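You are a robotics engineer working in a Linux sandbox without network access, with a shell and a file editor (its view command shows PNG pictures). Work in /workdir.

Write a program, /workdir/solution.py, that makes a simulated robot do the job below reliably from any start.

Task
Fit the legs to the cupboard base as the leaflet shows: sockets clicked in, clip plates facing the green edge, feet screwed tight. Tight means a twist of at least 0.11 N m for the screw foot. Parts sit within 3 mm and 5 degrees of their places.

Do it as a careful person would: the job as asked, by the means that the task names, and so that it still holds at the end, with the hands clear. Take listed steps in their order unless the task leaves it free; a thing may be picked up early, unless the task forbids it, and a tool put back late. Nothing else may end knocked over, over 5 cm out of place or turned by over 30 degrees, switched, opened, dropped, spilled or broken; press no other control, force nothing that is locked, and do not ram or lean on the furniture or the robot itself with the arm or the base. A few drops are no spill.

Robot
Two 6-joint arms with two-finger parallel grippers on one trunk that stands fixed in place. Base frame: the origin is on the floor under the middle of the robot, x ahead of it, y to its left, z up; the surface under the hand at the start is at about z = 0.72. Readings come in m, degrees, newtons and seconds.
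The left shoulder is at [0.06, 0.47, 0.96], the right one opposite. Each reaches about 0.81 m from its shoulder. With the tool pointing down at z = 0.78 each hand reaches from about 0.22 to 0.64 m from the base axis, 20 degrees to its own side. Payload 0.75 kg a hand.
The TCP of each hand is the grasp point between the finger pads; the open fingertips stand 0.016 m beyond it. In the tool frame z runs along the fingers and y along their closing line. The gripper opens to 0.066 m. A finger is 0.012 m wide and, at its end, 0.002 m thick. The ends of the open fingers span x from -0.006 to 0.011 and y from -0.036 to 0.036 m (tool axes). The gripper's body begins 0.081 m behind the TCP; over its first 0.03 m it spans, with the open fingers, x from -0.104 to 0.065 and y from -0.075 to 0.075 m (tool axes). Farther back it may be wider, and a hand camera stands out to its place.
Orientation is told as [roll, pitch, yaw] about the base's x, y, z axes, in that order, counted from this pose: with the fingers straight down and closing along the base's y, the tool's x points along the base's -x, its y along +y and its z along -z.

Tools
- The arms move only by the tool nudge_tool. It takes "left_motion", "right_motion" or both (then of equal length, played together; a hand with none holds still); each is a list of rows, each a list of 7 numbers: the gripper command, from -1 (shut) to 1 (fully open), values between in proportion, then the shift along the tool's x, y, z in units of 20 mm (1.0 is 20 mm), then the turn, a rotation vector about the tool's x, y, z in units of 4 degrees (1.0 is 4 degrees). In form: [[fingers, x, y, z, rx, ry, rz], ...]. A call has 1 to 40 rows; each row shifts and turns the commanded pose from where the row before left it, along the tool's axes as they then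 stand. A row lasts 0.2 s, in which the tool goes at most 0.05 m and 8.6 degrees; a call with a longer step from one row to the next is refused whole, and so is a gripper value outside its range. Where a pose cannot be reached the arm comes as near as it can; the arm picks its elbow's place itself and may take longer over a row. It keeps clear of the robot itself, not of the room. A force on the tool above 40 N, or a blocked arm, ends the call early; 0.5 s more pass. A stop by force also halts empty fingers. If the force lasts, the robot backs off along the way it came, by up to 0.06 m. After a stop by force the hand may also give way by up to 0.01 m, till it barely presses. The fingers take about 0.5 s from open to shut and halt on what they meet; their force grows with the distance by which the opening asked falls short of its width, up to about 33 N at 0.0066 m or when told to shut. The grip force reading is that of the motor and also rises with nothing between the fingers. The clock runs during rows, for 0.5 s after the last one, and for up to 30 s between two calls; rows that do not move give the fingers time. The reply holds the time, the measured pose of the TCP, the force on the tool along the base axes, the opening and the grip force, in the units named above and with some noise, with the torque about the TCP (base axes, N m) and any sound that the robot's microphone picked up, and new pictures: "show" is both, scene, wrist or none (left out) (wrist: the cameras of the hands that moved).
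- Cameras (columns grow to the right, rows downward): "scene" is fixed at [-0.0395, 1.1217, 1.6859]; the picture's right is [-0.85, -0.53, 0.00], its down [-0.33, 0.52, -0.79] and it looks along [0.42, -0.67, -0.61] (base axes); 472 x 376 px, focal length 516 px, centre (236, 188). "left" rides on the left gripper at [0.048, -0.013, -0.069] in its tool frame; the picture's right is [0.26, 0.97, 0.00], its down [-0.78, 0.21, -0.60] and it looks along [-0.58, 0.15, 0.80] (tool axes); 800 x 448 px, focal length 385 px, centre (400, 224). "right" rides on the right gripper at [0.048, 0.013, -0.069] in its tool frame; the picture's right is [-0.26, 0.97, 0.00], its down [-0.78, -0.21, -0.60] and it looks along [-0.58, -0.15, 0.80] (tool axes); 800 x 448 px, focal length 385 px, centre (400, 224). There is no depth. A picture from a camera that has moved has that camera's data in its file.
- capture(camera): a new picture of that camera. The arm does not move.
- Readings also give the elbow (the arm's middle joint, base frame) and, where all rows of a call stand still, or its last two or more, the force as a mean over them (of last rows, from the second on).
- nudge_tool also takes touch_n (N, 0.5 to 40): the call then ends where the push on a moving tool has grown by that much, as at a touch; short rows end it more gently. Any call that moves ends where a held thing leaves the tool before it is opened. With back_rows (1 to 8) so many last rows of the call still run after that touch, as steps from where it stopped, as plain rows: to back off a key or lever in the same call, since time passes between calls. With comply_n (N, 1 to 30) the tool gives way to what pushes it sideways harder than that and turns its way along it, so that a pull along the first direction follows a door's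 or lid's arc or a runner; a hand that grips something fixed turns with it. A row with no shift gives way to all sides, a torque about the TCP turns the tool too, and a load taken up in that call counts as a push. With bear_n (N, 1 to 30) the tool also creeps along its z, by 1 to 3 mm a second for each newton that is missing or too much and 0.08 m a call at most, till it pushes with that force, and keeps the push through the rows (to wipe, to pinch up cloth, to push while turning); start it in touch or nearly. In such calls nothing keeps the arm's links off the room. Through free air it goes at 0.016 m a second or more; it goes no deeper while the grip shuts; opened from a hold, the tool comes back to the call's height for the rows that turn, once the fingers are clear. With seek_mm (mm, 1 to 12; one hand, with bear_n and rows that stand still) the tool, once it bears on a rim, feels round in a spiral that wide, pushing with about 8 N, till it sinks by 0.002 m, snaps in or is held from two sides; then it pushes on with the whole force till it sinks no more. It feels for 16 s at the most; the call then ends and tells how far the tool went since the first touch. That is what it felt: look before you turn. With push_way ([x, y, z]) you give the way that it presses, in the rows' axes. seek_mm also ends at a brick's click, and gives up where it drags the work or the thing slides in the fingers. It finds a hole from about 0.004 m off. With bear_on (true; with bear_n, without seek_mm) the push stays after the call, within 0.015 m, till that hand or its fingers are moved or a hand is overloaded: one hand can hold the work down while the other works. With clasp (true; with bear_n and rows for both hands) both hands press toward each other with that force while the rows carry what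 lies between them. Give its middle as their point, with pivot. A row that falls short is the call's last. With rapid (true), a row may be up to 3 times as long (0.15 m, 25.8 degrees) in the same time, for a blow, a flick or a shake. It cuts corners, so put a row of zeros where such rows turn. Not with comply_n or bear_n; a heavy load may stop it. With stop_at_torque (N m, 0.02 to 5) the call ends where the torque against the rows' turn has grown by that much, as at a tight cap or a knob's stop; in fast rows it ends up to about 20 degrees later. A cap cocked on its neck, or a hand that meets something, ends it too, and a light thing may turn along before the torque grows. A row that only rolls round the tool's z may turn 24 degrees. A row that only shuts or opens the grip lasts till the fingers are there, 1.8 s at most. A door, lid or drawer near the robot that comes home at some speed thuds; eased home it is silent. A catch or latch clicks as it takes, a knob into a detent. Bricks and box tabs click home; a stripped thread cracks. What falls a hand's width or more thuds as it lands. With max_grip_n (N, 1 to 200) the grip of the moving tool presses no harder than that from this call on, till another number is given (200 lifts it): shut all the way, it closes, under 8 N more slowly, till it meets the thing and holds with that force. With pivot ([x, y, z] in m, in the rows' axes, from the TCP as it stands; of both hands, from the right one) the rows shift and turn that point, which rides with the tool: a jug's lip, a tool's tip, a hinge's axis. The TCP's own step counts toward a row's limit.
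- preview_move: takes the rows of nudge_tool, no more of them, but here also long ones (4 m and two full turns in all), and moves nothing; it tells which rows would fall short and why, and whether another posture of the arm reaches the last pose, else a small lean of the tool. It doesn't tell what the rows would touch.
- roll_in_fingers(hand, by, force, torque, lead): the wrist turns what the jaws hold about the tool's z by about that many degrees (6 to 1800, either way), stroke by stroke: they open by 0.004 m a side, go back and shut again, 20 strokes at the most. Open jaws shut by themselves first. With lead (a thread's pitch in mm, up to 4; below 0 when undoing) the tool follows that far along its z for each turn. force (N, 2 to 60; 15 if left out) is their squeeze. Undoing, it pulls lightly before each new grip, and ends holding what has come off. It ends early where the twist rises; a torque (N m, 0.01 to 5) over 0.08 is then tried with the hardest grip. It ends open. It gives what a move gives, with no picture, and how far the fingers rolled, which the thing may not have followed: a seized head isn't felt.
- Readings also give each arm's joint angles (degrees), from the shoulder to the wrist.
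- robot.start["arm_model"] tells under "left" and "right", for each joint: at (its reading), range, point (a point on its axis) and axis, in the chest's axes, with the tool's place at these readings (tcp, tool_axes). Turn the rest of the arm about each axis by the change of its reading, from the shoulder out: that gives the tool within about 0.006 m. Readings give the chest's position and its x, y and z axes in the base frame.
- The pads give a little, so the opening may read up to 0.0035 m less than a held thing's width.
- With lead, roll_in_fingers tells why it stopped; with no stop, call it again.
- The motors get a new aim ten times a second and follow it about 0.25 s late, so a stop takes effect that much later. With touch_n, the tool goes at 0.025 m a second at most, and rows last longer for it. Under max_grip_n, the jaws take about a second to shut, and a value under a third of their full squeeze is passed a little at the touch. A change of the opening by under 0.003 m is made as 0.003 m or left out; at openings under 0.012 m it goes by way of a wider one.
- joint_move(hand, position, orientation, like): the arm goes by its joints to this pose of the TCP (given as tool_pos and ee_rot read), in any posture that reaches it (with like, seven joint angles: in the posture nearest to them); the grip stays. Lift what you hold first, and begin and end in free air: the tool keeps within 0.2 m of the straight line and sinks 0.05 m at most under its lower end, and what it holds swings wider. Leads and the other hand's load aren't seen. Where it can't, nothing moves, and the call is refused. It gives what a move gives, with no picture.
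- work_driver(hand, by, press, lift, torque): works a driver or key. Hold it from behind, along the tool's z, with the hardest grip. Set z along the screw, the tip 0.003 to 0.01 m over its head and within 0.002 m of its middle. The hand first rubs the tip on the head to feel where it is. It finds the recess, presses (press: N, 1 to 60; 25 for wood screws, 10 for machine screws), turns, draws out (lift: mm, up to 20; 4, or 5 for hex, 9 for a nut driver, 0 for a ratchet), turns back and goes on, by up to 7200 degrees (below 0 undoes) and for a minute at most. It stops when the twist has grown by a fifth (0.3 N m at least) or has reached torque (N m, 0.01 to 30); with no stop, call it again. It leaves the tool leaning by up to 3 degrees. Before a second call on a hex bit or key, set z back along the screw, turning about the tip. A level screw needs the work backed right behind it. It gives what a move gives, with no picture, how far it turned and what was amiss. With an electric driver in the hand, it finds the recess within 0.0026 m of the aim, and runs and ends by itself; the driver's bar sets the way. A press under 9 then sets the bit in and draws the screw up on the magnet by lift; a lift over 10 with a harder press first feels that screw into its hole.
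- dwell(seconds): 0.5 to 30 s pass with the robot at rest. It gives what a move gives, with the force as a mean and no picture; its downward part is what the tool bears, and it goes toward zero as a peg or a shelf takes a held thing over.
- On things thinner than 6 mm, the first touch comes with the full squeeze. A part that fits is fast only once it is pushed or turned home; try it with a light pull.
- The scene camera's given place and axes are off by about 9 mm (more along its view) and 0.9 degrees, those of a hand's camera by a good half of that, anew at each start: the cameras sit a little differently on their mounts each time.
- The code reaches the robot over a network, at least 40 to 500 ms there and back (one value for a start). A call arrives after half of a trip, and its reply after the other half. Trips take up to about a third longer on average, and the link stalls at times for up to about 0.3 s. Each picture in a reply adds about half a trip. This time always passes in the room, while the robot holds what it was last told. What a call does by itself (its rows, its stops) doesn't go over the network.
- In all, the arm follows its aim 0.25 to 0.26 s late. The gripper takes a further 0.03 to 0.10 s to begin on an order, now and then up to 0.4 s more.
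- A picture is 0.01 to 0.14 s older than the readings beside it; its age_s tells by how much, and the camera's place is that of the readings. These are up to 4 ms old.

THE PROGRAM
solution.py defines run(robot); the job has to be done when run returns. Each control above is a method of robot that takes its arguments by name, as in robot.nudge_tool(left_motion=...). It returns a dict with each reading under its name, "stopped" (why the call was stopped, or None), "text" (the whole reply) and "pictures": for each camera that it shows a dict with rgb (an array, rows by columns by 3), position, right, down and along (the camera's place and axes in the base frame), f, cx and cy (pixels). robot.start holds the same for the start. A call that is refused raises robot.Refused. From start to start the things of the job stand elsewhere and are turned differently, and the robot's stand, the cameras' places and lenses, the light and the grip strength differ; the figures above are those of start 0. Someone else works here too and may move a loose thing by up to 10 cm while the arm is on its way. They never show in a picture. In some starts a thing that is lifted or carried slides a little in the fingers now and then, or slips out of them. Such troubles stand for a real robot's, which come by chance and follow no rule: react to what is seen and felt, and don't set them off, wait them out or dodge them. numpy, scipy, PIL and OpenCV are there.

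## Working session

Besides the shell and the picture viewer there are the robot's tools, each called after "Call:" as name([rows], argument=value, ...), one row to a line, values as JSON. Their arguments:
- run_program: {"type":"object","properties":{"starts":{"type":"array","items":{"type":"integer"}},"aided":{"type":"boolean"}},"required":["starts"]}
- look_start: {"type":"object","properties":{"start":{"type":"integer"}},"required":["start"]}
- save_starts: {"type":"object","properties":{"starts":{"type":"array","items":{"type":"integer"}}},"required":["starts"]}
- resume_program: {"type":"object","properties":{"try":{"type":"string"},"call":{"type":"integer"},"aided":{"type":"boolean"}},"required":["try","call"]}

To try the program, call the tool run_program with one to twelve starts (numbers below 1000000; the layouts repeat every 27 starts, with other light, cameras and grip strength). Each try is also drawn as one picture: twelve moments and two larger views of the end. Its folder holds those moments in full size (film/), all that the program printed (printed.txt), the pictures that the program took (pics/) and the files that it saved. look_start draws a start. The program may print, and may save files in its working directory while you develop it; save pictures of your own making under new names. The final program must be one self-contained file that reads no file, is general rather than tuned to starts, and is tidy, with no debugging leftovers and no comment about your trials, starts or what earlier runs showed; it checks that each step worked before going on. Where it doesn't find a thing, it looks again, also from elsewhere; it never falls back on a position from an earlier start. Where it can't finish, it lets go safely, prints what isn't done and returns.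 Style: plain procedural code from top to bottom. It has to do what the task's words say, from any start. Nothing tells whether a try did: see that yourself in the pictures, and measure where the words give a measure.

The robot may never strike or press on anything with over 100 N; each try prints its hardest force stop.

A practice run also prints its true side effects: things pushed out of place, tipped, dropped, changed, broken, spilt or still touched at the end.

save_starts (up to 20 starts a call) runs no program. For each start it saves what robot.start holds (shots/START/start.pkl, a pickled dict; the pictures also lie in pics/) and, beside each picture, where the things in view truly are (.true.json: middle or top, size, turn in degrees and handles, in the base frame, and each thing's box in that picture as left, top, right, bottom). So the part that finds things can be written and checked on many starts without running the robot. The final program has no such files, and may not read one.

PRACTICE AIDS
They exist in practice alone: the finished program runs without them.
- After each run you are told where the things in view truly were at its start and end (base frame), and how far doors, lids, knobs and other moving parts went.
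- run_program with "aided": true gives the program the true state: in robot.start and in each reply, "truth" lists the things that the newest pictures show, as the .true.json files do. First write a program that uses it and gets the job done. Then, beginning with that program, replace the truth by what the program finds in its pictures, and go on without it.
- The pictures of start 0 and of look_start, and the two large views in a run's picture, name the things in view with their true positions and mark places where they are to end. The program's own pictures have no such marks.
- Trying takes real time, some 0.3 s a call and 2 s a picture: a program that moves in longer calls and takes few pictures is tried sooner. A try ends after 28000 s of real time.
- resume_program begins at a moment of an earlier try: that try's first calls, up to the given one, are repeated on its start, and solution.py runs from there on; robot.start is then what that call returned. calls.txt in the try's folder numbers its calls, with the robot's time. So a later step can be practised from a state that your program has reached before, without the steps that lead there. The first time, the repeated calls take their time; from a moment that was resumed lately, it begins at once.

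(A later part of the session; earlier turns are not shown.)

```bash
cd /workdir; cat src/d_move.py src/e_calib.py
```

```text
# ---------------------------------------------------------------- moving the arms

FULL_OPENING = 0.066
JOINT_LOW = np.array([-165, -92, 23, -165, 9, -168]) * DEG
JOINT_HIGH = np.array([165, 68.5, 165, 165, 120, 168]) * DEG
AIM_LOW = np.array([-174, -103, 16, -174, 4, -174]) * DEG
AIM_HIGH = np.array([174, 69.6, 175, 174, 125, 174]) * DEG
STIFFNESS = np.array([80.0, 195.0, 240.0, 20.0, 70.0, 20.0])
SHOULDER_DOWN = np.array([0, 1.0, 0, 0, 0, 0])
LONGEST_REACH = 0.6035
TRAVEL_Z = 0.91
BACK_OFF = 0.06
STILL_ROWS = 4
PARKED = backward(shift(0.2, 0, 0.03) @ FINGERS_DOWN)
PAD = np.array([0.003, 0, 0.007])


def within_limits(q):
    return bool(((q > JOINT_LOW) & (q < JOINT_HIGH)).all())


def new_arm(start, hand):
    q = read_joints(start, hand)
    return {"hand": hand, "q": q, "aim": q.copy(), "grip": 1.0, "opening": FULL_OPENING,
            "play": np.zeros((6, 2)), "play_doubt": np.tile(np.diag([0.3, 0.15]) ** 2, (6, 1, 1)),
            "mount": inverse(shift(*SHOULDERS[hand]) @ forward(q)) @ picture_pose(start["pictures"][hand]),
            "model": np.r_[np.zeros(6), SHOULDERS[hand], np.zeros(9)], "sightings": [], "part": None, "parked": False}


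def tool_of(arm):
    return true_tool(arm["model"], arm["q"])


def resting_error(arm, q, way):
    """How far friction and weight leave each joint from its aim, after moving it in the given directions."""
    load = weight_on(q)
    sag = np.array([0, 0.185, 0.1, 0, 0.2, 0]) * load
    friction = np.array([0.15, 0.46 + 0.09 * abs(load[1]), 0.4, 0.17, 0.2, 0.17])
    return (sag + arm["play"][:, 0] - way * (friction + arm["play"][:, 1])) * DEG


def learn_play(arm, way, missed):
    """Update the middle and the half width of each joint's play from how far a gentle move has missed."""
    for joint in np.flatnonzero(np.abs(way) > 0.9):
        effect = np.array([1, -np.sign(way[joint])])
        doubt = arm["play_doubt"][joint] + np.diag([0.12, 0.04]) ** 2
        gain = doubt @ effect / (effect @ doubt @ effect + 0.18 ** 2)
        arm["play"][joint] = np.clip(arm["play"][joint] + gain * np.clip(missed[joint] / DEG, -1.2, 1.2), -1.5, 1.5)
        arm["play_doubt"][joint] = doubt - np.outer(gain, effect @ doubt)


def note_reply(job, reply):
    job["reply"] = reply
    for hand in HANDS:
        arm = job[hand]
        arm["q"], arm["opening"] = read_joints(reply, hand), reply[hand + "_grip_width"]
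        if arm["part"]:
            arm["part"]["pose"] = tool_of(arm) @ arm["held"]
            arm["part"]["fast"] |= arm["part"]["kind"] == "socket" and "snap" in reply["text"]


def row_steps(q_from, q_to, stride):
    """Joint angles on the straight way between two postures, a row apart."""
    marks = [forward(q_from + (q_to - q_from) * share) for share in np.linspace(0, 1, 5)]
    steps = np.array([to_step(inverse(A) @ B) for A, B in zip(marks, marks[1:])])
    need = max(np.linalg.norm(steps[:, :3], axis=1).max() / stride, np.linalg.norm(steps[:, 3:], axis=1).max() / (7 * DEG))
    count = max(1, int(np.ceil(4 * need)))
    return [q_from + (q_to - q_from) * (i + 1) / count for i in range(count)]


def rows_for(aims, grips):
    poses = [forward(q) for q in aims]
    return [[float(grip), *(to_step(inverse(A) @ B) / np.repeat([0.02, 4 * DEG], 3)).tolist()]
            for A, B, grip in zip(poses, poses[1:], grips)]


def send(job, arm, rows, **options):
    arm["parked"] = False
    note_reply(job, job["robot"].nudge_tool(**{arm["hand"] + "_motion": rows}, **options))
    return job["reply"]


def drive(job, arm, goals, stride=0.045, **options):
    """Send the motors through a list of aims; False if they were stopped on the way."""
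    aims = [arm["aim"]]
    for goal in goals:
        aims += row_steps(aims[-1], np.clip(goal, AIM_LOW, AIM_HIGH), stride)
    rows = rows_for(aims, [arm["grip"]] * len(aims))
    for first in range(0, len(rows), 40):
        reply = send(job, arm, rows[first:first + 40], **(options if first + 40 >= len(rows) else {}))
        arm["aim"] = aims[min(first + 40, len(rows))]
        if reply["stopped"] or "out of reach" in reply["text"]:
            arm["aim"] = arm["q"].copy()
            return False
    return True


def restate_aim(job, arm):
    """Tell the motors their aim afresh: it creeps while the wrist turns something that is fixed."""
    T, robot = shift(*SHOULDERS[arm["hand"]]) @ forward(arm["aim"]) @ FINGERS_DOWN, job["robot"]
    try:
        note_reply(job, robot.joint_move(hand=arm["hand"], position=T[:3, 3].tolist(), like=job["reply"][arm["hand"] + "_joint angles"],
                                         orientation=Rotation.from_matrix(T[:3, :3]).as_euler("xyz", degrees=True).tolist()))
    except robot.Refused:
        ease(job, arm)


def push_offsets(arm, q, force):
    """How far past its place each joint must aim for the finger pads to push with a force."""
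    here, *beside = (moved(true_tool(arm["model"], q + 1e-5 * unit), PAD) for unit in np.eye(7, 6, -1))
    return (beside - here) / 1e-5 @ force / STIFFNESS


def aims_along(arm, path, stride, error, force=None):
    """Aims that take the joints through a list of postures, each past its place by what friction will keep back."""
    aims, before, way = [], arm["q"], np.zeros(6)
    for goal in path:
        for q in row_steps(before, goal, stride):
            way = np.clip((q - before) / (0.08 * DEG), -1, 1)
            error = error + np.abs(way) * (resting_error(arm, q, np.sign(way)) - error)
            aims.append(q - error + (0 if force is None else push_offsets(arm, q, force)))
            before = q
    return aims, way


def follow(job, arm, path, stride=0.03, learn=False, force=None, **options):
    """Take the joints through a list of postures. A gentle move in free air may be used to learn their play."""
    aims, way = aims_along(arm, path, stride, arm["q"] - arm["aim"], force)
    if not drive(job, arm, aims + aims[-1:] * (STILL_ROWS if "show" in options else 0), **options):
        return False
    if learn:
        learn_play(arm, way, arm["q"] - path[-1])
    return True


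def in_reach(arm, tool):
    """The posture for a tool pose, drawn in toward the shoulder where that is too far out."""
    wrist = moved(tool, (0, 0, -WRIST_TO_TCP)) - arm["model"][6:9]
    over = max(0.0, 1 - np.sqrt(LONGEST_REACH ** 2 - wrist[2] ** 2) / length(wrist[:2]))
    return joints_for(arm["model"], shift(*(-over * wrist[:2])) @ tool)


def straight(arm, tool, start=None):
    """Postures that take the tool along a straight line."""
    start = tool_of(arm) if start is None else start
    count = 1 + int(length(tool[:3, 3] - start[:3, 3]) / 0.02)
    return [in_reach(arm, between(start, tool, (i + 1) / count)) for i in range(count)]


def backed_off(arm, tool):
    """The tool drawn back along its fingers, and set steeper where the wrist would else come straight."""
    toward = heading(tool[:3, 2])
    for steeper in np.arange(0, 21, 5) * DEG:
        back = tool @ shift(z=-BACK_OFF)
        back[:3, :3] = (turn_z(toward) @ turn_y(steeper) @ turn_z(-toward) @ tool)[:3, :3]
        q = in_reach(arm, back)
        if within_limits(q) and q[4] > 15 * DEG:
            break
    return back


def grip_for(opening):
    return float(np.clip(2 * opening / FULL_OPENING - 1, -1, 1))


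def set_fingers(job, arm, opening, **options):
    arm["grip"] = grip_for(opening)
    return drive(job, arm, [arm["aim"]], **options)


def miss_of(arm, tool, point=PAD):
    return moved(tool_of(arm), point) - moved(tool, point)


def settle(job, arm, tool, point=PAD, within=1.0 * MM, tries=4):
    """In free air, correct the joints till a point that rides with the tool stands at its place."""
    for left in range(tries, -1, -1):
        miss = miss_of(arm, tool, point)
        if length(miss[:2]) < within and abs(miss[2]) < within + 1.5 * MM:
            return True
        if not left or not follow(job, arm, [in_reach(arm, tool)], stride=0.008, learn=length(miss) < 0.02):
            return False


def ease(job, arm):
    """Take the load off the joints without moving them."""
    return drive(job, arm, [arm["q"] - resting_error(arm, arm["q"], np.zeros(6))], 0.012)

# ---------------------------------------------------------------- learning where the arms truly are

MODEL_SPREAD = np.r_[np.full(6, 0.06), 0.03, 0.03, 0.002, 0.004, 0.004, 0.009, np.full(3, 0.007), np.full(3, 0.001)]


def camera_slopes(arm, q):
    """How the camera's pose changes with each figure of the arm's model."""
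    back = inverse(true_camera(arm["model"], arm["mount"], q))
    changes = [back @ true_camera(arm["model"] + 1e-5 * unit, arm["mount"], q) for unit in np.eye(18)]
    return np.array([[T[0, 3], T[1, 3], T[2, 3], T[2, 1], T[0, 2], T[1, 0]] for T in changes]).T / 1e-5


def refit_model(arm, afresh=False):
    """Fit the arm's model to all camera poses that the panel has shown, and to the fingers' place in the picture."""
    for _ in range(5 if afresh else 2):
        known = np.diag(MODEL_SPREAD ** -2)
        told = known @ (arm["guess"] - arm["model"])
        if "fingers" in arm:
            known[9:15, 9:15] += arm["fingers"]["known"]
            told[9:15] += arm["fingers"]["known"] @ (arm["fingers"]["step"] - arm["model"][9:15])
        for sighting in arm["sightings"]:
            if afresh or "slopes" not in sighting:
                sighting["slopes"] = camera_slopes(arm, sighting["q"])
            miss = to_step(inverse(true_camera(arm["model"], arm["mount"], sighting["q"])) @ sighting["camera"])
            sighting["misfit"] = miss @ sighting["known"] @ miss
            weight = sighting["known"] / (1 if afresh else 1 + sighting["misfit"] / 20)
            known += sighting["slopes"].T @ weight @ sighting["slopes"]
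            told += sighting["slopes"].T @ weight @ miss
        arm["doubt"] = np.linalg.inv(known)
        arm["model"] = arm["model"] + arm["doubt"] @ told


def blurred(known, spread):
    """What is still known after an unknown step of the given spread."""
    return np.linalg.inv(np.linalg.inv(known + np.eye(6)) + spread)


def sight_panel(view, outline, spread, reaches):
    """The camera's pose as the panel's edges show it."""
    found = fit([view], view["camera"], inverse(view["camera"]), outline, spread, reaches)
    found["camera"] = view["camera"] @ from_step(-np.linalg.solve(found["known"] + np.linalg.inv(spread) / 100, found["told"]))
    found["likely"] = inverse(found["pose"]) @ view["camera"]
    return found


def add_sighting(arm, q, found):
    arm["sightings"].append({"q": q, "camera": found["camera"], "known": blurred(found["known"], spread_of(0.3 * MM, 0.04 * DEG))})


def finger_outline(view, T):
    points, outward = silhouette(view, T, finger_blades(view["opening"]))
    tips = points[:, 2] > -0.018
    return points[tips], outward[tips], np.ones(tips.sum())


def sight_fingers(arm, views):
    """The camera's place on its mount, from the fingers' outline: they alone stay dark in all pictures."""
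    usual = np.percentile([view["grey"] for view in views], 65, axis=0).astype(np.float32)
    tries = []
    for x, y, z in product((-4, 4), (-4, 4), (-16, -8, 0, 8, 16)):
        camera = arm["mount"] @ shift(x * MM, y * MM, z * MM)
        view = dict(views[0], grey=usual, camera=camera, hidden=np.zeros(usual.shape, np.uint8))
        found = fit([view], camera, inverse(camera), finger_outline, spread_of(6 * MM, 0.5 * DEG), (20, 10, 5, 2))
        tries.append((found["share"], inverse(found["pose"]) @ camera))
    camera = max(tries, key=lambda one: one[0])[1]
    found = fit([dict(view, camera=camera)], camera, inverse(camera), finger_outline, spread_of(6 * MM, 0.5 * DEG), (3, 2, 2))
    if found["share"] > 0.4:
        arm["fingers"] = {"step": to_step(inverse(arm["mount"]) @ inverse(found["pose"]) @ camera),
                          "known": blurred(found["known"], spread_of(0.3 * MM, 0.15 * DEG))}
        arm["model"][9:12] = arm["fingers"]["step"][:3]
    return found


def renew(arm, view):
    """Give a view the camera's pose as the arm's model now has it, and mark what the fingers hide."""
    view["camera"] = true_camera(arm["model"], arm["mount"], view["q"])
    fingers = paint(view, true_tool(arm["model"], view["q"]), finger_pieces(view["opening"]))
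    view["hidden"] = widened(fingers, 4 if "fingers" in arm else 20)


def calibrate(arm, views):
    """Fit the arm's model to pictures of the panel; True if they agree with it."""
    arm["guess"] = arm["model"].copy()
    sight_fingers(arm, views)
    for reaches in ((24, 16, 10, 6, 3, 2), (6, 3, 2, 2)):
        first_pass = not arm["sightings"]
        arm["sightings"] = []
        for view in views:
            renew(arm, view)
            turns = (-4 * DEG, 0, 4 * DEG) if first_pass and len(arm["sightings"]) < 3 else (0,)
            tries = [sight_panel(dict(view, camera=view["camera"] @ from_step([0, 0, 0, a, b, 0])), panel_outline,
                                 spread_of(0.01, 0.05), reaches)
                     for a in turns for b in turns]
            found = max(tries, key=lambda one: one["on_edge"])
            if found["on_edge"] > 120:
                add_sighting(arm, view["q"], found)
                if first_pass:
                    refit_model(arm, afresh=True)
        refit_model(arm, afresh=True)
        refit_model(arm)
    arm["lasting"] = arm["model"]
    for view in views:
        renew(arm, view)
    return sum(sighting["misfit"] < 30 for sighting in arm["sightings"]) >= 4


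def view_from(job, arm):
    """The hand camera's picture of the last reply, with what the fingers hide marked."""
    view = new_view(job["reply"]["pictures"][arm["hand"]], true_camera(arm["model"], arm["mount"], arm["q"]))
    view.update(q=arm["q"], opening=arm["opening"], hand=arm["hand"])
    renew(arm, view)
    return view


def look_posture(arm, point, distance, turn, tilt):
    """The posture within reach that looks at a point from about the wished distance, side and tilt."""
    toward = heading(np.asarray(point) - arm["model"][6:9])
    for less, more in sorted(product((0, 0.3, 0.6, 1), np.arange(0, 50, 5) * DEG), key=lambda pair: 0.3 * pair[0] + pair[1]):
        tool = aimed(toward + turn * (1 - less), tilt + more)
        camera = tool @ arm["mount"]
        tool[:3, 3] = point - camera[:3, 2] * distance - camera[:3, 3]
        tool[2, 3] = max(tool[2, 3], TRAVEL_Z + 0.04 * np.sin(max(tilt + more, 0)))
        q = joints_for(arm["model"], tool)
        if within_limits(q):
            return q
    return None


def look(job, arm, point, distance, turn, tilt):
    """Views of a point: one, or none where the arm cannot get there."""
    q = look_posture(arm, np.asarray(point, float), distance, turn * DEG * SIDE[arm["hand"]], tilt * DEG)
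    arm["grip"] = 1.0
    if q is None or not travel(job, arm, q, show="wrist"):
        return []
    return [view_from(job, arm)]


def park(job, arm):
    if not arm["parked"]:
        travel(job, arm, PARKED)
        arm["parked"] = True


def spot_panel(view):
    """The rough pose of the white panel in a picture: a bright, even square with darker surroundings."""
    cell = 0.006
    xs, ys = np.arange(-0.3, 0.3, cell), np.arange(-0.45, 0.45, cell)
    at, seen = grid_pixels(view, xs, ys, PANEL_Z)
    white = sample(view["blue"], at) * seen
    best, place = 35, None
    u, v = np.meshgrid(*[np.arange(-36, 37) * cell] * 2, indexing="ij")
    for yaw in np.arange(-40, 41, 8) * DEG:
        out = np.maximum(np.abs(u * np.cos(yaw) + v * np.sin(yaw)), np.abs(v * np.cos(yaw) - u * np.sin(yaw)))
        means = []
        for area in (out < 0.125, (out > 0.14) & (out < 0.165)):
            total, squares, share = (cv2.filter2D(layer.astype(np.float32), -1, area / area.sum(), borderType=cv2.BORDER_CONSTANT)
                                     for layer in (white, white ** 2, seen))
            mean = total / np.maximum(share, 0.5)
            means.append((mean, np.sqrt(np.abs(squares / np.maximum(share, 0.5) - mean ** 2)), share))
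        score = (means[0][0] - means[0][1] - means[1][0]) * (means[1][2] > 0.45)
        i, j = np.unravel_index(score.argmax(), score.shape)
        if score[i, j] > best:
            best, place = score[i, j], shift(xs[i], ys[j]) @ turn_z(yaw)
    return place


def colour_along(views, x):
    """The middle colour of a line across the panel."""
    line = np.c_[np.full(21, x), np.linspace(-0.1, 0.1, 21), np.full(21, PANEL_Z)]
    colours = [(1.0, 1.0, 1.0)]
    for view in views:
        at = pixels(view, moved(inverse(view["camera"]), line))
        colours += list(sample(view["rgb"], at[inside(view, at) & (sample(view["hidden"], at) == 0)]))
    return np.median(colours, axis=0)


def green_edge_in_front(views):
    red, green, blue = colour_along(views, -0.137) / colour_along(views, -0.05)
    return green > red and green > 1.15 * blue


PANEL_LOOKS = [((-0.03, 0), 0.35, 0, 5), ((0, 0), 0.3, 35, 20), ((-0.02, 0), 0.32, -30, 12), ((0.03, 0), 0.32, 10, 35),
               ((-0.03, 0), 0.25, -15, 20), ((-0.1, 0), 0.36, 0, -5), ((-0.03, 0), 0.21, 20, 30)]


def find_panel(job, arm):
    """Find the panel with this arm's camera, and learn from it how the arm truly stands; returns the pictures."""
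    for across, turn in ((0, 0), (0.2, -20), (-0.2, 20), (0, 30), (0, -30)):
        arm["model"] = np.r_[np.zeros(6), SHOULDERS[arm["hand"]] - (WORK_AHEAD, 0, 0), np.zeros(9)]
        arm["sightings"] = []
        arm.pop("guess", None)
        views = look(job, arm, (-0.03, across, PANEL_Z), 0.42, turn, 8)
        place = spot_panel(views[0]) if views else None
        if place is None:
            continue
        arm["model"][6:9] = moved(inverse(place), arm["model"][6:9])
        arm["model"][0] -= heading(place[:3, 0])
        for point, distance, side, tilt in PANEL_LOOKS:
            views += look(job, arm, (*point, PANEL_Z), distance, side, tilt)
        if calibrate(arm, views) and green_edge_in_front(views):
            return views
    return []
```

```bash
cd /workdir; cat src/f_parts.py
```

```text
# ---------------------------------------------------------------- finding the parts

CELL = 0.003
RIM = 20
GRID = [np.arange(-0.34, 0.26, CELL), np.arange(-0.48, 0.48, CELL), np.arange(TABLE_Z, 0.85, CELL)]


def darkness(view, full=0.52):
    """0 where a pixel is as light as the board, 1 where it has no more than a given share of that light."""
    if "light" not in view:
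        value = cv2.medianBlur(view["rgb"].max(axis=2), 5).astype(np.float32)
        view["light"] = value / np.float32(np.clip(np.median(value[view["hidden"] == 0]), 130, 185))
    return np.clip((0.68 - view["light"]) / (0.68 - full), 0, 1)


def sweep(views, full):
    """Two volumes: the share of views in which a cell is dark, by its height over the ground under it,
    and how a cell stands out as a thin light line, by its height over the table."""
    xs, ys, zs = GRID
    sums = np.zeros((len(zs), len(xs), len(ys), 3), np.float32)
    for view in views:
        seen = (view["hidden"] == 0).astype(np.float32)
        layers = cv2.merge([seen, darkness(view, full) * seen, view["blue"] * seen])
        lens = np.array([[view["f"], 0, view["centre"][0]], [0, view["f"], view["centre"][1]], [0, 0, 1]])
        for k, z in enumerate(zs):
            H = lens @ inverse(view["camera"])[:3] @ np.array([[0, CELL, xs[0]], [CELL, 0, ys[0]], [0, 0, z], [0, 0, 1]])
            depth = (H[2, 0] * np.arange(len(ys)) + H[2, 1] * np.arange(len(xs))[:, None] + H[2, 2]).astype(np.float32)
            weight = np.clip((0.62 - depth) / 0.3, 0, 1) * (depth > 0.05)
            sums[k] += cv2.warpPerspective(layers, H, depth.shape[::-1], flags=cv2.INTER_LINEAR | cv2.WARP_INVERSE_MAP) * weight[..., None]
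    count = np.maximum(sums[..., 0], 1.2)
    blue = sums[..., 2] / count
    lines = np.array([cv2.morphologyEx(layer, cv2.MORPH_TOPHAT, np.ones((3, 3))) for layer in blue])
    ground = np.round((ground_under(block(xs, ys, (0,))) - TABLE_Z) / CELL).astype(int).reshape(len(xs), len(ys))
    dark = np.take_along_axis(sums[..., 1] / count, np.minimum(np.arange(32)[:, None, None] + ground, len(zs) - 1), axis=0)
    return [np.pad(volume, ((0, 0), (RIM, RIM), (RIM, RIM))) for volume in (dark, np.minimum(lines, 20) / 20)]


def gathered(volume, points, levels):
    """The volume's mean over a set of points, for the points set down on each cell of the given levels."""
    total = np.zeros((len(levels), volume.shape[1] - 2 * RIM, volume.shape[2] - 2 * RIM), np.float32)
    for i, j, k in np.round(points / CELL).astype(int):
        total += volume[np.clip(levels + k, 0, len(volume) - 1), RIM + i:RIM + i + total.shape[1], RIM + j:RIM + j + total.shape[2]]
    return total / len(points)


def peaks(scored, levels, least, count):
    """The best poses, well apart, among pairs of a turned pose and its scores at each place."""
    best, which, turns = -np.inf, 0, []
    for T, scores in scored:
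        which = np.where(scores > best, len(turns), which)
        best = np.maximum(best, scores)
        turns.append(T)
    found = []
    while len(found) < count and best.max() > least:
        k, i, j = np.unravel_index(best.argmax(), best.shape)
        found.append(shift(GRID[0][i], GRID[1][j], GRID[2][levels[k]]) @ turns[which[k, i, j]])
        best[:, max(i - 7, 0):i + 8, max(j - 7, 0):j + 8] = -1
    return found


def round_guesses(dark, kind, slant, sunk):
    """Where a black part may rest, leaning by slant: its inside is dark in all views, its surroundings are not."""
    points = block(*[np.arange(-0.036, 0.037, 0.006)] * 2, np.arange(sunk + 0.003, 0.1, 0.005))
    out = outside_by(kind, points)
    body, shell = points[out < -0.002], points[(out > 0.004) & (out < 0.009)]
    body, shell = (some[np.linspace(0, len(some) - 1, 50).astype(int)] for some in (body, shell))
    level, scored = np.zeros(1, int), []
    for yaw in np.arange(0, 180 if kind == "tube" else 360, 15) * DEG if slant % 180 else (0,):
        T = turn_z(yaw) @ turn_y(slant * DEG) @ shift(*np.negative(MIDDLES[kind]))
        T[2, 3] -= lowest(kind, T) + sunk
        around = moved(T, shell)
        scored.append((T, 2 * gathered(dark, moved(T, body), level) - 1 - gathered(dark, around[around[:, 2] > 0.006], level)))
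    return [shift(z=ground_under(moved(T, MIDDLES[kind])) - TABLE_Z) @ T for T in peaks(scored, level, 0.05, 18)]


def clip_guesses(lines, slant):
    """Where a clip may rest: the upper faces of its ring and its plate show as thin light lines."""
    ring_z, plate_z = (0.018, 0.026) if slant < 90 else (0, 0)
    tops = np.vstack([arc(0.0185, 0), block((0.028,), np.linspace(-0.02, 0.02, 9), (plate_z - ring_z,))])
    gaps = np.array([(0, 0, 0), (0.009, 0, 0), (-0.009, 0, 0), (0, 0.009, 0), (0, -0.009, 0), (-0.019, 0, 0)])
    levels = np.arange(5, 24)
    turns = [turn_z(yaw - spin) @ turn_y(-slant * DEG) @ turn_z(spin)
             for spin in (np.arange(0, 360, 45) * DEG if 0 < slant < 90 else (0,)) for yaw in np.arange(0, 360, 20) * DEG]
    scored = ((T @ shift(z=-ring_z), gathered(lines, moved(T, tops), levels) - 0.5 * gathered(lines, moved(T, gaps), levels)) for T in turns)
    return peaks(scored, levels, 0.3, 4)


def round_outline(kind, view, T):
    """A round part's silhouette; from near by, also the rim of its bore and the outer edges of a tube's rings."""
    edges = [silhouette(view, T, PIECES[kind])]
    seen, eye = inverse(view["camera"]) @ T, (inverse(T) @ view["camera"])[:3, 3]
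    if kind in BORES and length(eye - MIDDLES[kind]) < 0.2:
        radius, top = BORES[kind]
        if eye[2] - top > 0.1 * length(eye[:2]):
            edges.append(loop_edges(view, T, ring(radius, top)))
        if kind == "tube":
            for z, way in ((0.0758, -1), (0.0818, 1)):
                near_side = moved(turn_z(heading(eye) - 45 * DEG), ring(0.016, z)[:11])[::way]
                edges.append(along_edges(view, seen, near_side[:-1], near_side[1:]))
    points, outward = (np.vstack(column) for column in zip(*edges))
    placed = moved(T, points)
    shown = placed[:, 2] > ground_under(placed) + 0.002
    return points[shown], outward[shown], np.ones(shown.sum())


def clip_outline(view, T):
    """The edges of a clip's upper faces, which from afar are light lines; from near by, also its plate's silhouette."""
    seen, eye = inverse(view["camera"]) @ T, (inverse(T) @ view["camera"])[:3, 3]
    z, way, plate = (0.018, 1, CLIP_PLATE[[1, 5, 7, 3]]) if eye[2] > 0 else (0, -1, CLIP_PLATE[[2, 6, 4, 0]])
    points, outward = loop_edges(view, T, np.vstack([arc(0.0205, z), arc(0.0165, z)[::-1]])[::way])
    shown = (points[:, 0] > -0.013) & ((points[:, 0] < 0.018) | (np.abs(points[:, 1]) > 0.0095))
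    if eye[0] > 0.026 and eye[2] > 0:
        shown &= sample(widened(paint(view, T, [CLIP_PLATE]), 2), pixels(view, moved(seen, points))) == 0
    edges = [(points[shown], outward[shown]), loop_edges(view, T, plate)]
    if length(eye) < 0.2:
        points, outward = silhouette(view, T, PIECES["clip"])
        shown = (points[:, 0] > 0.0259) & (np.abs(points[:, 2] - plate[0, 2]) > 0.001)
        edges.append((points[shown], outward[shown]))
    points, outward = (np.vstack(column) for column in zip(*edges))
    return points, outward, np.full(len(points), 0 if length(eye) < 0.2 else -1)


def hiding(view, parts):
    """The view with the given parts left out of account."""
    mask = np.zeros_like(view["hidden"])
    for part in parts:
        paint(view, part["pose"], PIECES[part["kind"]], mask)
    return dict(view, hidden=view["hidden"] | widened(mask, 3))


# What may explain a picture of the panel, from the usual to the rare: the joints' unread play and the panel's slide,
# with how far to seek its edges, and how many of their points must be found.
SURPRISES = [(0.04 * DEG, 0.2 * MM, (8, 4, 2, 2), 60, 0.6), (0.3 * DEG, 0.5 * MM, (12, 6, 3, 2, 2), 80, 0.7),
             (0.3 * DEG, 8 * MM, (30, 16, 8, 4, 2, 2), 110, 0.8)]


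def sight(job, arm, view):
    """Let what a view shows of the panel improve the arm's model: for good, and a little more for this posture alone."""
    arm["model"] = arm["lasting"]
    renew(arm, view)
    legs = [part["leg"] for part in job["parts"] if part["kind"] == "socket" and part["fast"] and part["leg"] is not None]
    shown = hiding(view, [dict(part, kind="socket over flange") if part["kind"] == "socket" and part["leg"] in legs else part
                          for part in job["parts"]])
    slopes = camera_slopes(arm, view["q"])
    shoves = np.zeros((18, 3))
    shoves[[6, 7, 0, 6, 7], [0, 1, 2, 2, 2]] = 1, 1, 4, -4 * arm["model"][7], 4 * arm["model"][6]
    for play, slide, reaches, least, share in SURPRISES:
        doubt, passing = arm["doubt"] + shoves @ shoves.T * slide ** 2, np.diag(np.r_[np.full(6, play ** 2), np.zeros(12)])
        spread = slopes @ (doubt + passing) @ slopes.T + spread_of(0.2 * MM, 0.03 * DEG)
        found = sight_panel(shown, partial(panel_outline, legs=legs), 4 * spread + spread_of(1 * MM, 0.2 * DEG), reaches)
        miss, weight = to_step(inverse(view["camera"]) @ found["camera"]), blurred(found["known"], spread)
        if found["on_edge"] > least and found["share"] > share and miss @ weight @ miss < 20:
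            arm["lasting"] = arm["lasting"] + doubt @ slopes.T @ weight @ miss
            arm["model"] = arm["lasting"] + passing @ slopes.T @ weight @ miss
            arm["doubt"] = doubt - doubt @ slopes.T @ weight @ slopes @ doubt
            break
    renew(arm, view)
    return view


def views_of(views, point, most=8):
    """The nearest views that show a point."""
    near = []
    for view in views:
        here = moved(inverse(view["camera"]), point)
        at = pixels(view, here)[None]
        if here[2] > 0.03 and inside(view, at, 15)[0] and sample(view["hidden"], at)[0] == 0:
            near.append((length(here), view))
    return [view for _, view in sorted(near, key=lambda pair: pair[0])[:most]]


def fit_part(views, kind, T, spread, reaches, frame=None):
    """Fit a part's outline to the views. Its "worth" is high where the outline lies on edges and nothing gainsays it."""
    frame = shift(*moved(T, MIDDLES[kind])) if frame is None else frame
    outline = clip_outline if kind == "clip" else partial(round_outline, kind)
    found = fit(views, frame, inverse(frame) @ T, outline, spread, reaches, "blue" if kind == "clip" else "tone")
    found["worth"] = found["share"] * min(1, found["in_sight"] / 60)
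    if kind != "clip":
        light = 0
        for view in views:
            points, outward, _ = outline(view, found["pose"])
            at = pixels(view, moved(inverse(view["camera"]) @ found["pose"], points)) - 3 * outward
            matt = (points[:, 2] < 0.044) | (kind != "foot")
            light += (matt & inside(view, at) & (sample(view["hidden"], at) == 0) & (sample(darkness(view), at) < 0.3)).sum()
        found["worth"] -= light / max(found["in_sight"], 1)
    return found


def ringed_end_up(views, T):
    """A tube's pose with z toward the end that bears the light rings."""
    marks = []
    for view in views:
        eye = (inverse(T) @ view["camera"])[:2, 3]
        line = block(*(eye / length(eye) * 0.016)[:, None], np.arange(-3, 89) * MM)
        grey = sample(view["grey"], pixels(view, moved(inverse(view["camera"]) @ T, line)))
        ends = np.array([grey[:24], grey[::-1][:24]])
        floor = np.maximum(np.minimum.accumulate(ends, axis=1), np.minimum.accumulate(ends[:, ::-1], axis=1)[:, ::-1])
        marks.append((ends - floor).max(axis=1))
    low_end, high_end = np.median(marks, axis=0)
    return T @ shift(z=0.085) @ turn_y(np.pi) if low_end > high_end + 8 else T


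def clashes(kind, T, parts):
    here = moved(T, MIDDLES[kind])
    return any(length((here - middle(part))[:2]) < 0.028 for part in parts)


def missing(job, kind):
    return COUNTS[kind] - sum(part["kind"] == kind for part in job["parts"])


def new_part(kind, T, leg=None):
    return {"kind": kind, "pose": T, "leg": leg, "fast": False, "failed": [], "waiting": False, "tries": 0}


def on_leg(job, kind, leg):
    return next((part for part in job["parts"] if part["kind"] == kind and part["leg"] == leg), None)


def way_in(job, kind, leg):
    """A part's poses where it first meets a leg and where it comes to rest, on the axis of what carries it."""
    height, slide, carrier = SEATS[kind]
    axis = on_leg(job, carrier, leg)["pose"] if carrier else shift(*HOLES[leg])
    return [shift(*moved(axis, (0, 0, PANEL_Z + z - axis[2, 3]))[:2], PANEL_Z + z) @ turn_z(np.pi) for z in (height + slide, height)]


def detect_on_legs(job, views):
    """Add to the known parts those that have been lost from sight, but sit on a leg."""
    for kind, leg in STEPS:
        carrier = SEATS[kind][2]
        if missing(job, kind) and not on_leg(job, kind, leg) and (not carrier or on_leg(job, carrier, leg)):
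            part = new_part(kind, way_in(job, kind, leg)[1], leg)
            shown = views_of(views, middle(part))
            if len(shown) > 1 and sight_resting(job, shown, part, least=0.58):
                job["parts"].append(part)


def refit_about(views, kind, found, spread):
    """A poor fit may have caught the wrong edges: start it again a little way off, as long as that helps."""
    for _ in range(3):
        T, before = found["pose"], found["worth"]
        centre = shift(*moved(T, MIDDLES[kind]))
        starts = [T @ shift(z=z * MM) for z in (9, -9)] + [shift(*aside) @ T for aside in ring(0.012, 0, 6)]
        for start in starts + [centre @ turn_z(turn * DEG) @ inverse(centre) @ T for turn in (25, -25)]:
            found = max(found, fit_part(views, kind, start, spread, (9, 5, 3, 3)), key=lambda one: one["worth"])
        if found["worth"] < before + 0.03 or found["worth"] > 0.8:
            break
    return found


def detect(job, views, fallen, least):
    """Add to the known parts the standing or fallen ones that the views show. Returns where fainter ones may be."""
    if not any(missing(job, kind) for kind in COUNTS):
        return []
    dark, lines = sweep(views, 0.3 if fallen else 0.52)
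    spread = spread_of(6 * MM, 8 * DEG) if fallen else spread_of((6 * MM, 6 * MM, 2 * MM), (1 * DEG, 1 * DEG, 8 * DEG))
    guesses, tried, hints = [], [], []
    if any(missing(job, kind) for kind in DRUMS):
        guesses += [(rest[0], T) for rest in STANDING + FALLEN * fallen for T in round_guesses(dark, *rest)]
    if missing(job, "clip"):
        guesses += [("clip", T) for slant in (0, 170) + (20, 38, 56) * fallen for T in clip_guesses(lines, slant)]
    for kind, T in guesses:
        near = views_of(views, moved(T, MIDDLES[kind]))
        if len(near) >= 2 and not clashes(kind, T, job["parts"]) and clutter_at(moved(T, MIDDLES[kind])) < 0.785:
            near = [hiding(view, job["parts"]) for view in near]
            found = fit_part(near, kind, T, spread, (9, 5, 3))
            if found["worth"] > 0.22:
                tried.append((fit_part(near, kind, found["pose"], spread, (5, 3, 3)), kind, near))
    tried.sort(key=lambda one: -one[0]["worth"])
    for index in [index for index, (found, kind, _) in enumerate(tried) if fallen and missing(job, kind) and found["worth"] < 0.8][:5]:
        found, kind, near = tried[index]
        tried[index] = refit_about(near, kind, found, spread), kind, near
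    taken = list(job["parts"])
    for found, kind, near in sorted(tried, key=lambda one: -one[0]["worth"]):
        part = new_part(kind, ringed_end_up(near, found["pose"]) if kind == "tube" else found["pose"])
        if not clashes(kind, part["pose"], taken):
            taken.append(part)
            if missing(job, kind) and found["worth"] > least + 0.12 * (kind == "clip" and not fallen):
                job["parts"].append(part)
            elif missing(job, kind):
                hints.append(middle(part))
    return hints


def in_the_way(job, part):
    """The parts that may hide a part. A clip on a leg lies in front of its socket and of its tube's lower half."""
    others = [other for other in job["parts"] if other is not part]
    if part["kind"] != "clip" or part["leg"] is None:
        return others
    return ([other for other in others if other["leg"] != part["leg"] or other["kind"] == "foot"]
            + [dict(on_leg(job, "tube", part["leg"]), kind="tube over clip")])


def sight_part(job, views, part, starts, spread, frame=None, least=0.45):
    """Correct a part's pose from views of it, trying from several poses; False if they don't show it there."""
    views, best = [hiding(view, in_the_way(job, part)) for view in views], {"worth": least}
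    for T in starts:
        found = fit_part(views, part["kind"], T, spread, (16, 10, 5, 3, 2), frame)
        best = found if found["worth"] > best["worth"] + 0.02 else best
        if best["worth"] > 0.85:
            break
    part["pose"] = best.get("pose", part["pose"])
    return "pose" in best


def sight_resting(job, views, part, least=0.45):
    """As sight_part, for a part that is loose on the bench or sits on a leg."""
    starts = [part["pose"] @ shift(z=z * MM) for z in (0, 4, -4) + (9, -9) * (lean(part["pose"]) > 45 * DEG)]
    if part["leg"] is None:
        tilt = 1.5 * DEG if lean(part["pose"]) < 8 * DEG else 5 * DEG
        return sight_part(job, views, part, starts, spread_of((5 * MM, 5 * MM, 2 * MM), (tilt, tilt, 8 * DEG)))
    if part["kind"] == "clip":
        starts += [part["pose"] @ turn_z(turn * DEG) for turn in (12, -12, 24, -24, 36, -36)]
    spread = spread_of((0.6 * MM, 0.6 * MM, 3 * MM), (2.5 * DEG, 2.5 * DEG, 8 * DEG))
    return sight_part(job, views, part, starts, spread, shift(*HOLES[part["leg"]]), least)


def forget(job, part):
    job["parts"] = [other for other in job["parts"] if other is not part]


SURVEY_LOOKS = [((-0.14, 0.27), 0.33, -35, 0), ((0.05, 0.25), 0.3, -25, 5), ((-0.14, 0.25), 0.33, 45, 0), ((0.04, 0.24), 0.3, 40, 5),
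                ((-0.17, 0.05), 0.33, 35, 0), ((-0.17, 0.05), 0.33, -25, -8), ((-0.14, -0.15), 0.36, -10, 20)]
WIDER_LOOKS = [((0.05, 0.4), 0.3, 0, 10), ((-0.1, 0.4), 0.3, -40, 0), ((-0.24, 0.36), 0.3, 20, -15), ((-0.25, 0.22), 0.3, -30, -15),
               ((-0.25, 0.1), 0.3, 10, -15), ((-0.25, -0.02), 0.3, -20, -5), ((-0.05, 0.18), 0.28, 0, 0), ((0.08, 0.05), 0.3, 10, 25)]


def looks_with(job, arm, looks):
    """Views from a list of looks that are told for the left arm, and mirrored for the right."""
    return [sight(job, arm, view) for (x, y), distance, turn, tilt in looks
            for view in look(job, arm, (x, y * SIDE[arm["hand"]], 0.77), distance, turn, tilt)]


def looks_about(point):
    return [(hand, [((point[0], point[1] * SIDE[hand]), 0.32, turn, tilt) for turn, tilt in ((-40, 0), (0, 15), (45, 0))])
            for hand in HANDS if point[1] * SIDE[hand] > -0.12]


def search(job, near=None, views=()):
    """Look for the parts that are missing: round a place, then over the whole bench, and from near by at what may be one."""
    views, visited = list(views), [] if near is None else [near]
    rounds = [looks_about(point) for point in visited] + [[(hand, looks) for hand in HANDS] for looks in (SURVEY_LOOKS, WIDER_LOOKS)]
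    while rounds:
        for hand, looks in rounds.pop(0):
            views += looks_with(job, job[hand], looks)
        for part in job["parts"]:
            shown = views_of(views, middle(part))
            if part["leg"] is None and len(shown) > 2 and not sight_resting(job, shown, part):
                forget(job, part)
        detect_on_legs(job, views)
        detect(job, views, False, 0.72)
        hints = [hint for hint in detect(job, views, True, 0.58) if all(length(hint - point) > 0.06 for point in visited)]
        if not any(missing(job, kind) for kind in COUNTS):
            return
        if hints and len(visited) < 4:
            visited.append(hints[0])
            rounds.insert(0, looks_about(hints[0]))
    detect(job, views, True, 0.45)
```

```bash
cd /workdir; cat src/g_plan.py
```

```text
# ---------------------------------------------------------------- choosing grasps and ways

# For each kind: the height on its axis at which it is gripped, its width there, and the opening that goes round it.
GRIPS = {"socket": (0.034, 0.04, 0.06), "tube": (0.062, 0.032, 0.052), "clip": (0.014, 0.041, 0.064), "foot": (0.04, 0.05, 0.066)}
# Makeshift grips, to take an awkward part to a better place: the point, the turn of the closing line from y about z and
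# about x, the width there, and the least and most that the fingers may be tilted from the part's axis.
MAKESHIFTS = {"socket": [((0, 0, 0.012), 0, 0, 0.058, 60, 180), ((0, 0, 0.03), 0, 0, 0.04, 0, 100)],
              "tube": [((0, 0, z), 0, 0, 0.032, 0, 180) for z in (0.02, 0.0425, 0.065)],
              "clip": [((0, 0, 0.009), side, 0, 0.041, 0, 180) for side in (-35, 0, 35, 145, 180, 215)]
              + [((0.028, 0, 0.014), side, roll, width, 0, 180) for side in (0, 180) for roll, width in ((0, 0.0434), (90, 0.026))],
              "foot": [((0, 0, 0.012), 0, 0, 0.0232, 100, 180), ((0, 0, 0.041), 0, 0, 0.05, 0, 140), ((0, 0, 0.023), 0, 90, 0.046, 0, 0)]}
# How a part may be set down on the way, from the best to the worst: its slant, and the height from which it is let tumble.
RELAYS = {"socket": ((0, 0), (108, 0), (180, 0)), "tube": ((0, 0), (90, 0), (180, 0)),
          "clip": ((0, 0), (-60, 0.018), (-170, 0)), "foot": ((0, 0), (71, 0), (100, 0.004), (180, 0))}
MAP_CELL, MAP_CORNER, MAP_SIZE = 0.002, np.array([-0.6, -0.8]), (480, 800)
MARGINS = ((0.01, 0.0), (0.006, 0.7), (0.004, 2.0), (0.0, 8.0))
SPINS = np.array([turn_z(spin * DEG) for spin in range(0, 360, 10)])
RELAY_SPOTS = [(-0.03, 0), (-0.09, 0), (0.02, 0), (-0.04, 0.05), (-0.04, -0.05), (-0.215, 0), (-0.215, 0.08), (-0.215, -0.08),
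               (-0.215, 0.16), (-0.215, -0.16), (-0.215, 0.3), (-0.215, -0.3), (-0.08, 0.21), (-0.08, -0.21), (-0.11, 0.29), (-0.11, -0.29)]


def spaced(low, high):
    return np.linspace(low, high, int(np.ceil((high - low) / 0.012)) + 1)


def shell_points(xs, ys, zs):
    points = block(spaced(*xs), spaced(*ys), spaced(*zs))
    return points[((points == points.min(axis=0)) | (points == points.max(axis=0))).any(axis=1)]


BODY_POINTS = np.vstack([shell_points((-0.036, 0.036), (-0.078, 0.078), (-0.12, -0.078)),
                         shell_points((-0.106, 0.067), (-0.036, 0.036), (-0.14, -0.078)),
                         shell_points((0.032, 0.068), (-0.034, 0.034), (-0.08, -0.06)),
                         shell_points((-0.04, 0.04), (-0.04, 0.04), (-0.23, -0.14))])


def hand_points(opening):
    pieces = finger_pieces(opening)
    blades = [piece[:4] + share * (piece[4:] - piece[:4]) for piece in pieces[::3] for share in np.linspace(0, 1, 14)]
    return np.vstack([BODY_POINTS, *pieces, *blades, *[(blade[:2] + blade[2:]) / 2 for blade in blades]])


def terrain(job, without=None):
    """Maps of how high things stand, widened by several margins."""
    if "bare" not in job:
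        points = block(*[MAP_CORNER[i] + MAP_CELL * np.arange(MAP_SIZE[i]) for i in (0, 1)], (0,)).reshape(*MAP_SIZE, 3)
        at_robot = 0.78 * (points[..., 0] < job["right"]["model"][6] + 0.14)
        job["bare"] = np.max([ground_under(points), clutter_at(points), at_robot], axis=0).astype(np.float32)
    heights = job["bare"].copy()
    pieces = [moved(part["pose"], piece) for part in job["parts"] if part is not without for piece in PIECES[part["kind"]]]
    for piece in sorted(pieces, key=lambda points: points[:, 2].max()):
        cells = np.round((piece[:, :2] - MAP_CORNER) / MAP_CELL).astype(np.int32)
        cv2.fillConvexPoly(heights, cv2.convexHull(cells[:, ::-1].copy()), float(piece[:, 2].max()))
    return [widened(heights, round(margin / MAP_CELL)) + margin / 4 for margin, _ in MARGINS]


def heights_at(heights, points):
    i, j = np.clip(np.round((points[:, :2] - MAP_CORNER) / MAP_CELL).astype(int), 0, np.array(MAP_SIZE) - 1).T
    return heights[i, j]


def crowding(maps, points):
    """The cost of how near the points come to things; endless where they are inside."""
    for heights, (_, cost) in zip(maps, MARGINS):
        if (points[:, 2] > heights_at(heights, points)).all():
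            return cost
    return np.inf


def strain(q):
    """The cost of a posture that is twisted, stooping, or near a straight elbow or wrist."""
    if not within_limits(q):
        return np.inf
    shoulder, elbow, roll, wrist, twist = q[1:] / DEG
    near_limits = np.maximum(0, [(shoulder - 62) / 3, (shoulder - 65) / 1.4, (40 - elbow) / 14, (33 - elbow) / 3, (35 - wrist) / 12])
    return length([*near_limits, roll / 60, twist / 130]) ** 2


def cheapest(arm, maps, points, tools, rise=0.04):
    """Of several tool poses the one that is easiest to reach and roomiest, with its cost."""
    best = (np.inf, None)
    costs = [strain(joints_for(arm["model"], tool)) + (tool[2, 1] / 0.3) ** 2 + (max(0, tool[2, 2] + 0.5) / 0.06) ** 2 for tool in tools]
    for index in np.argsort(costs):
        cost, tool = costs[index], tools[index]
        if cost >= best[0]:
            break
        if all(within_limits(joints_for(arm["model"], near)) for near in (shift(z=rise) @ tool, backed_off(arm, tool))):
            cost += crowding(maps, moved(tool, points))
            best = min(best, (cost, tool), key=lambda pair: pair[0])
    return best


@cache
def swept_points(opening):
    """The open hand on its way in along the fingers."""
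    points = hand_points(opening)
    return np.vstack([points - (0, 0, back) for back in (0, BACK_OFF / 2, BACK_OFF)])


def new_grasp(centre, tilt, short, width, opening, cost):
    return {"tool": centre @ aimed(0, tilt * DEG) @ shift(*-PAD) @ shift(z=-short), "width": width, "opening": opening, "cost": cost}


@cache
def grasps(kind, makeshift):
    """The ways to grip a part, with the tool's pose in its frame. A grip by the very fingertips reaches a little farther."""
    height, width, opening = GRIPS[kind]
    if makeshift:
        return grasps(kind, False) + [
            new_grasp(shift(*point) @ turn_z(side * DEG) @ from_step([0, 0, 0, roll * DEG, 0, 0]), tilt, short, across,
                      min(across + 0.012, FULL_OPENING), 6 + short * 600)
            for point, side, roll, across, least, most in MAKESHIFTS[kind] for short in (0, 0.005)
            for tilt in range(-180, 180, 10) if least <= abs(tilt) <= most]
    if kind == "clip":
        choices = [(toward + side, tilt, higher, 0, (side / 20) ** 2 + (tilt / 15) ** 2 + higher * 400) for toward in (0, 180)
                   for side in (-16, 0, 16) for tilt in range(-30, 31, 10) for higher in (0, 0.004)]
    else:
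        choices = [(0, tilt, 0, 0, (tilt / 40) ** 2) for tilt in range(-140, 141, 5) if kind != "socket" or abs(tilt) <= 100]
        choices += [(0, tilt, higher, short, (tilt / 40) ** 2 + cost) for tilt in np.arange(45, 61, 2.5) if kind != "foot"
                    for higher, short, cost in ((0.002, 0.005, 3), (0.004, 0.007, 10))]
    return [new_grasp(shift(z=height + higher) @ turn_z(toward * DEG), tilt, short, width, opening, cost)
            for toward, tilt, higher, short, cost in choices]


def spun(kind, T, grasp):
    """The tool's poses for one grasp on a part, but for those from below; round parts can be gripped from any side."""
    if kind == "clip":
        tools = (T @ grasp)[None]
    else:
        tools = T @ turn_z(heading(T[2, :2]) - heading(grasp[:3, 1]) + np.pi / 2) @ SPINS @ grasp
    return tools[(tools[:, 2, 2] < -0.33) & (np.abs(tools[:, 2, 1]) < 0.75)]


def all_keys(kind, makeshift=False):
    return list(product(HANDS, range(len(grasps(kind, makeshift)))))


def options(job, maps, kind, T, keys):
    """For each hand and grasp with which a part at T can be taken or put: the cost and the tool's pose."""
    found = {}
    for hand, index in keys:
        grasp = grasps(kind, True)[index]
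        if length(T[:3, 3] - job[hand]["model"][6:9]) < 0.83:
            cost, tool = cheapest(job[hand], maps, swept_points(grasp["opening"]), spun(kind, T, grasp["tool"]))
            if cost < np.inf:
                found[hand, index] = (cost + grasp["cost"] / 2, tool)
    return found


def chosen_grasp(part, taking, key):
    return dict(grasps(part["kind"], True)[key[1]], tool=inverse(part["pose"]) @ taking[key][1])


def best_link(taking, putting, failed=()):
    """The cheapest hand and grasp that serves at both ends; those that have failed are shunned."""
    return min(((taking[key][0] + putting[key][0] + 2 * len(failed) + 3 * failed.count(key), key) for key in taking if key in putting),
               default=(np.inf, None))


def relay_poses(job, kind, slant=0, drop=0):
    """Free, level places on which a part can be set down."""
    places = []
    for x, y in RELAY_SPOTS:
        if all(length(middle(part)[:2] - (x, y)) > 0.07 for part in job["parts"]):
            for yaw in range(0, 360, 45) if kind == "clip" or slant % 180 else (0,):
                T = turn_z(yaw * DEG) @ turn_y(slant * DEG) @ shift(*np.negative(MIDDLES[kind]))
                places.append(shift(x, y, ground_under(np.array([x, y, 0])) - lowest(kind, T) + drop) @ T)
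    return places


def plan_move(job, kind, goal):
    """Which loose part to take and how. Where no single grasp brings one to the goal, "relay" is where to set it down first."""
    loose = [part for part in job["parts"] if part["kind"] == kind and part["leg"] is None]
    maps, around = terrain(job), [terrain(job, part) for part in loose]
    putting = options(job, maps, kind, goal, all_keys(kind))
    plans = []

    def takings_by(keys):
        return [options(job, near, kind, part["pose"], keys) for part, near in zip(loose, around)]

    def consider(takings, ends, extra, place=None, drop=0):
        for part, taking in zip(loose, takings):
            cost, key = best_link(taking, ends, part["failed"])
            if key:
                plans.append({"cost": cost + extra + part["waiting"] * (-3 if place is None else 3), "part": part, "key": key,
                              "grasp": chosen_grasp(part, taking, key), "relay": place, "drop": drop})

    def least_cost():
        return min((plan["cost"] for plan in plans), default=np.inf)

    consider(takings_by(putting), putting, 0)
    for makeshift, too_dear in ((False, 9), (True, 24)):
        takings = takings_by(all_keys(kind, makeshift)) if putting and least_cost() > too_dear else []
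        for rank, (slant, drop) in enumerate(RELAYS[kind][:None if makeshift else 1]):
            for place in relay_poses(job, kind, slant, drop) if any(takings) and least_cost() > 30 * rank else ():
                there = options(job, maps, kind, place, set().union(*takings))
                onward = best_link(options(job, maps, kind, place, putting), putting)[0] if there and not drop else np.inf
                consider(takings, there, 4 + min(onward, 20 + 20 * rank), place, drop)
    return min(plans, key=lambda plan: plan["cost"], default=None)


def travel(job, arm, q, stride=0.03, **options):
    """Go to a posture by the lowest way that clears everything."""
    if q is not PARKED:
        park(job, job[OTHER[arm["hand"]]])
    if "guess" not in arm:
        return follow(job, arm, [q], **options)
    points = hand_points(arm["opening"])
    if arm["part"]:
        points = np.vstack([points, moved(arm["held"], np.vstack(PIECES[arm["part"]["kind"]]))])
    heights = terrain(job, arm["part"])[0]
    start, end = tool_of(arm), true_tool(arm["model"], q)
    for z in np.arange(0.8, 1.05, 0.02):
        up, down = (in_reach(arm, shift(z=max(z - T[2, 3], 0)) @ T) for T in (start, end))
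        passed = np.vstack([moved(true_tool(arm["model"], up + share * (down - up)), points) for share in np.linspace(0, 1, 25)])
        if (passed[:, 2] > heights_at(heights, passed) + (0.035 if arm["part"] else 0.025)).all():
            break
    path = [up] * bool(z > start[2, 3]) + [down] * bool(z > end[2, 3])
    return follow(job, arm, path + [q], stride, **options)
```

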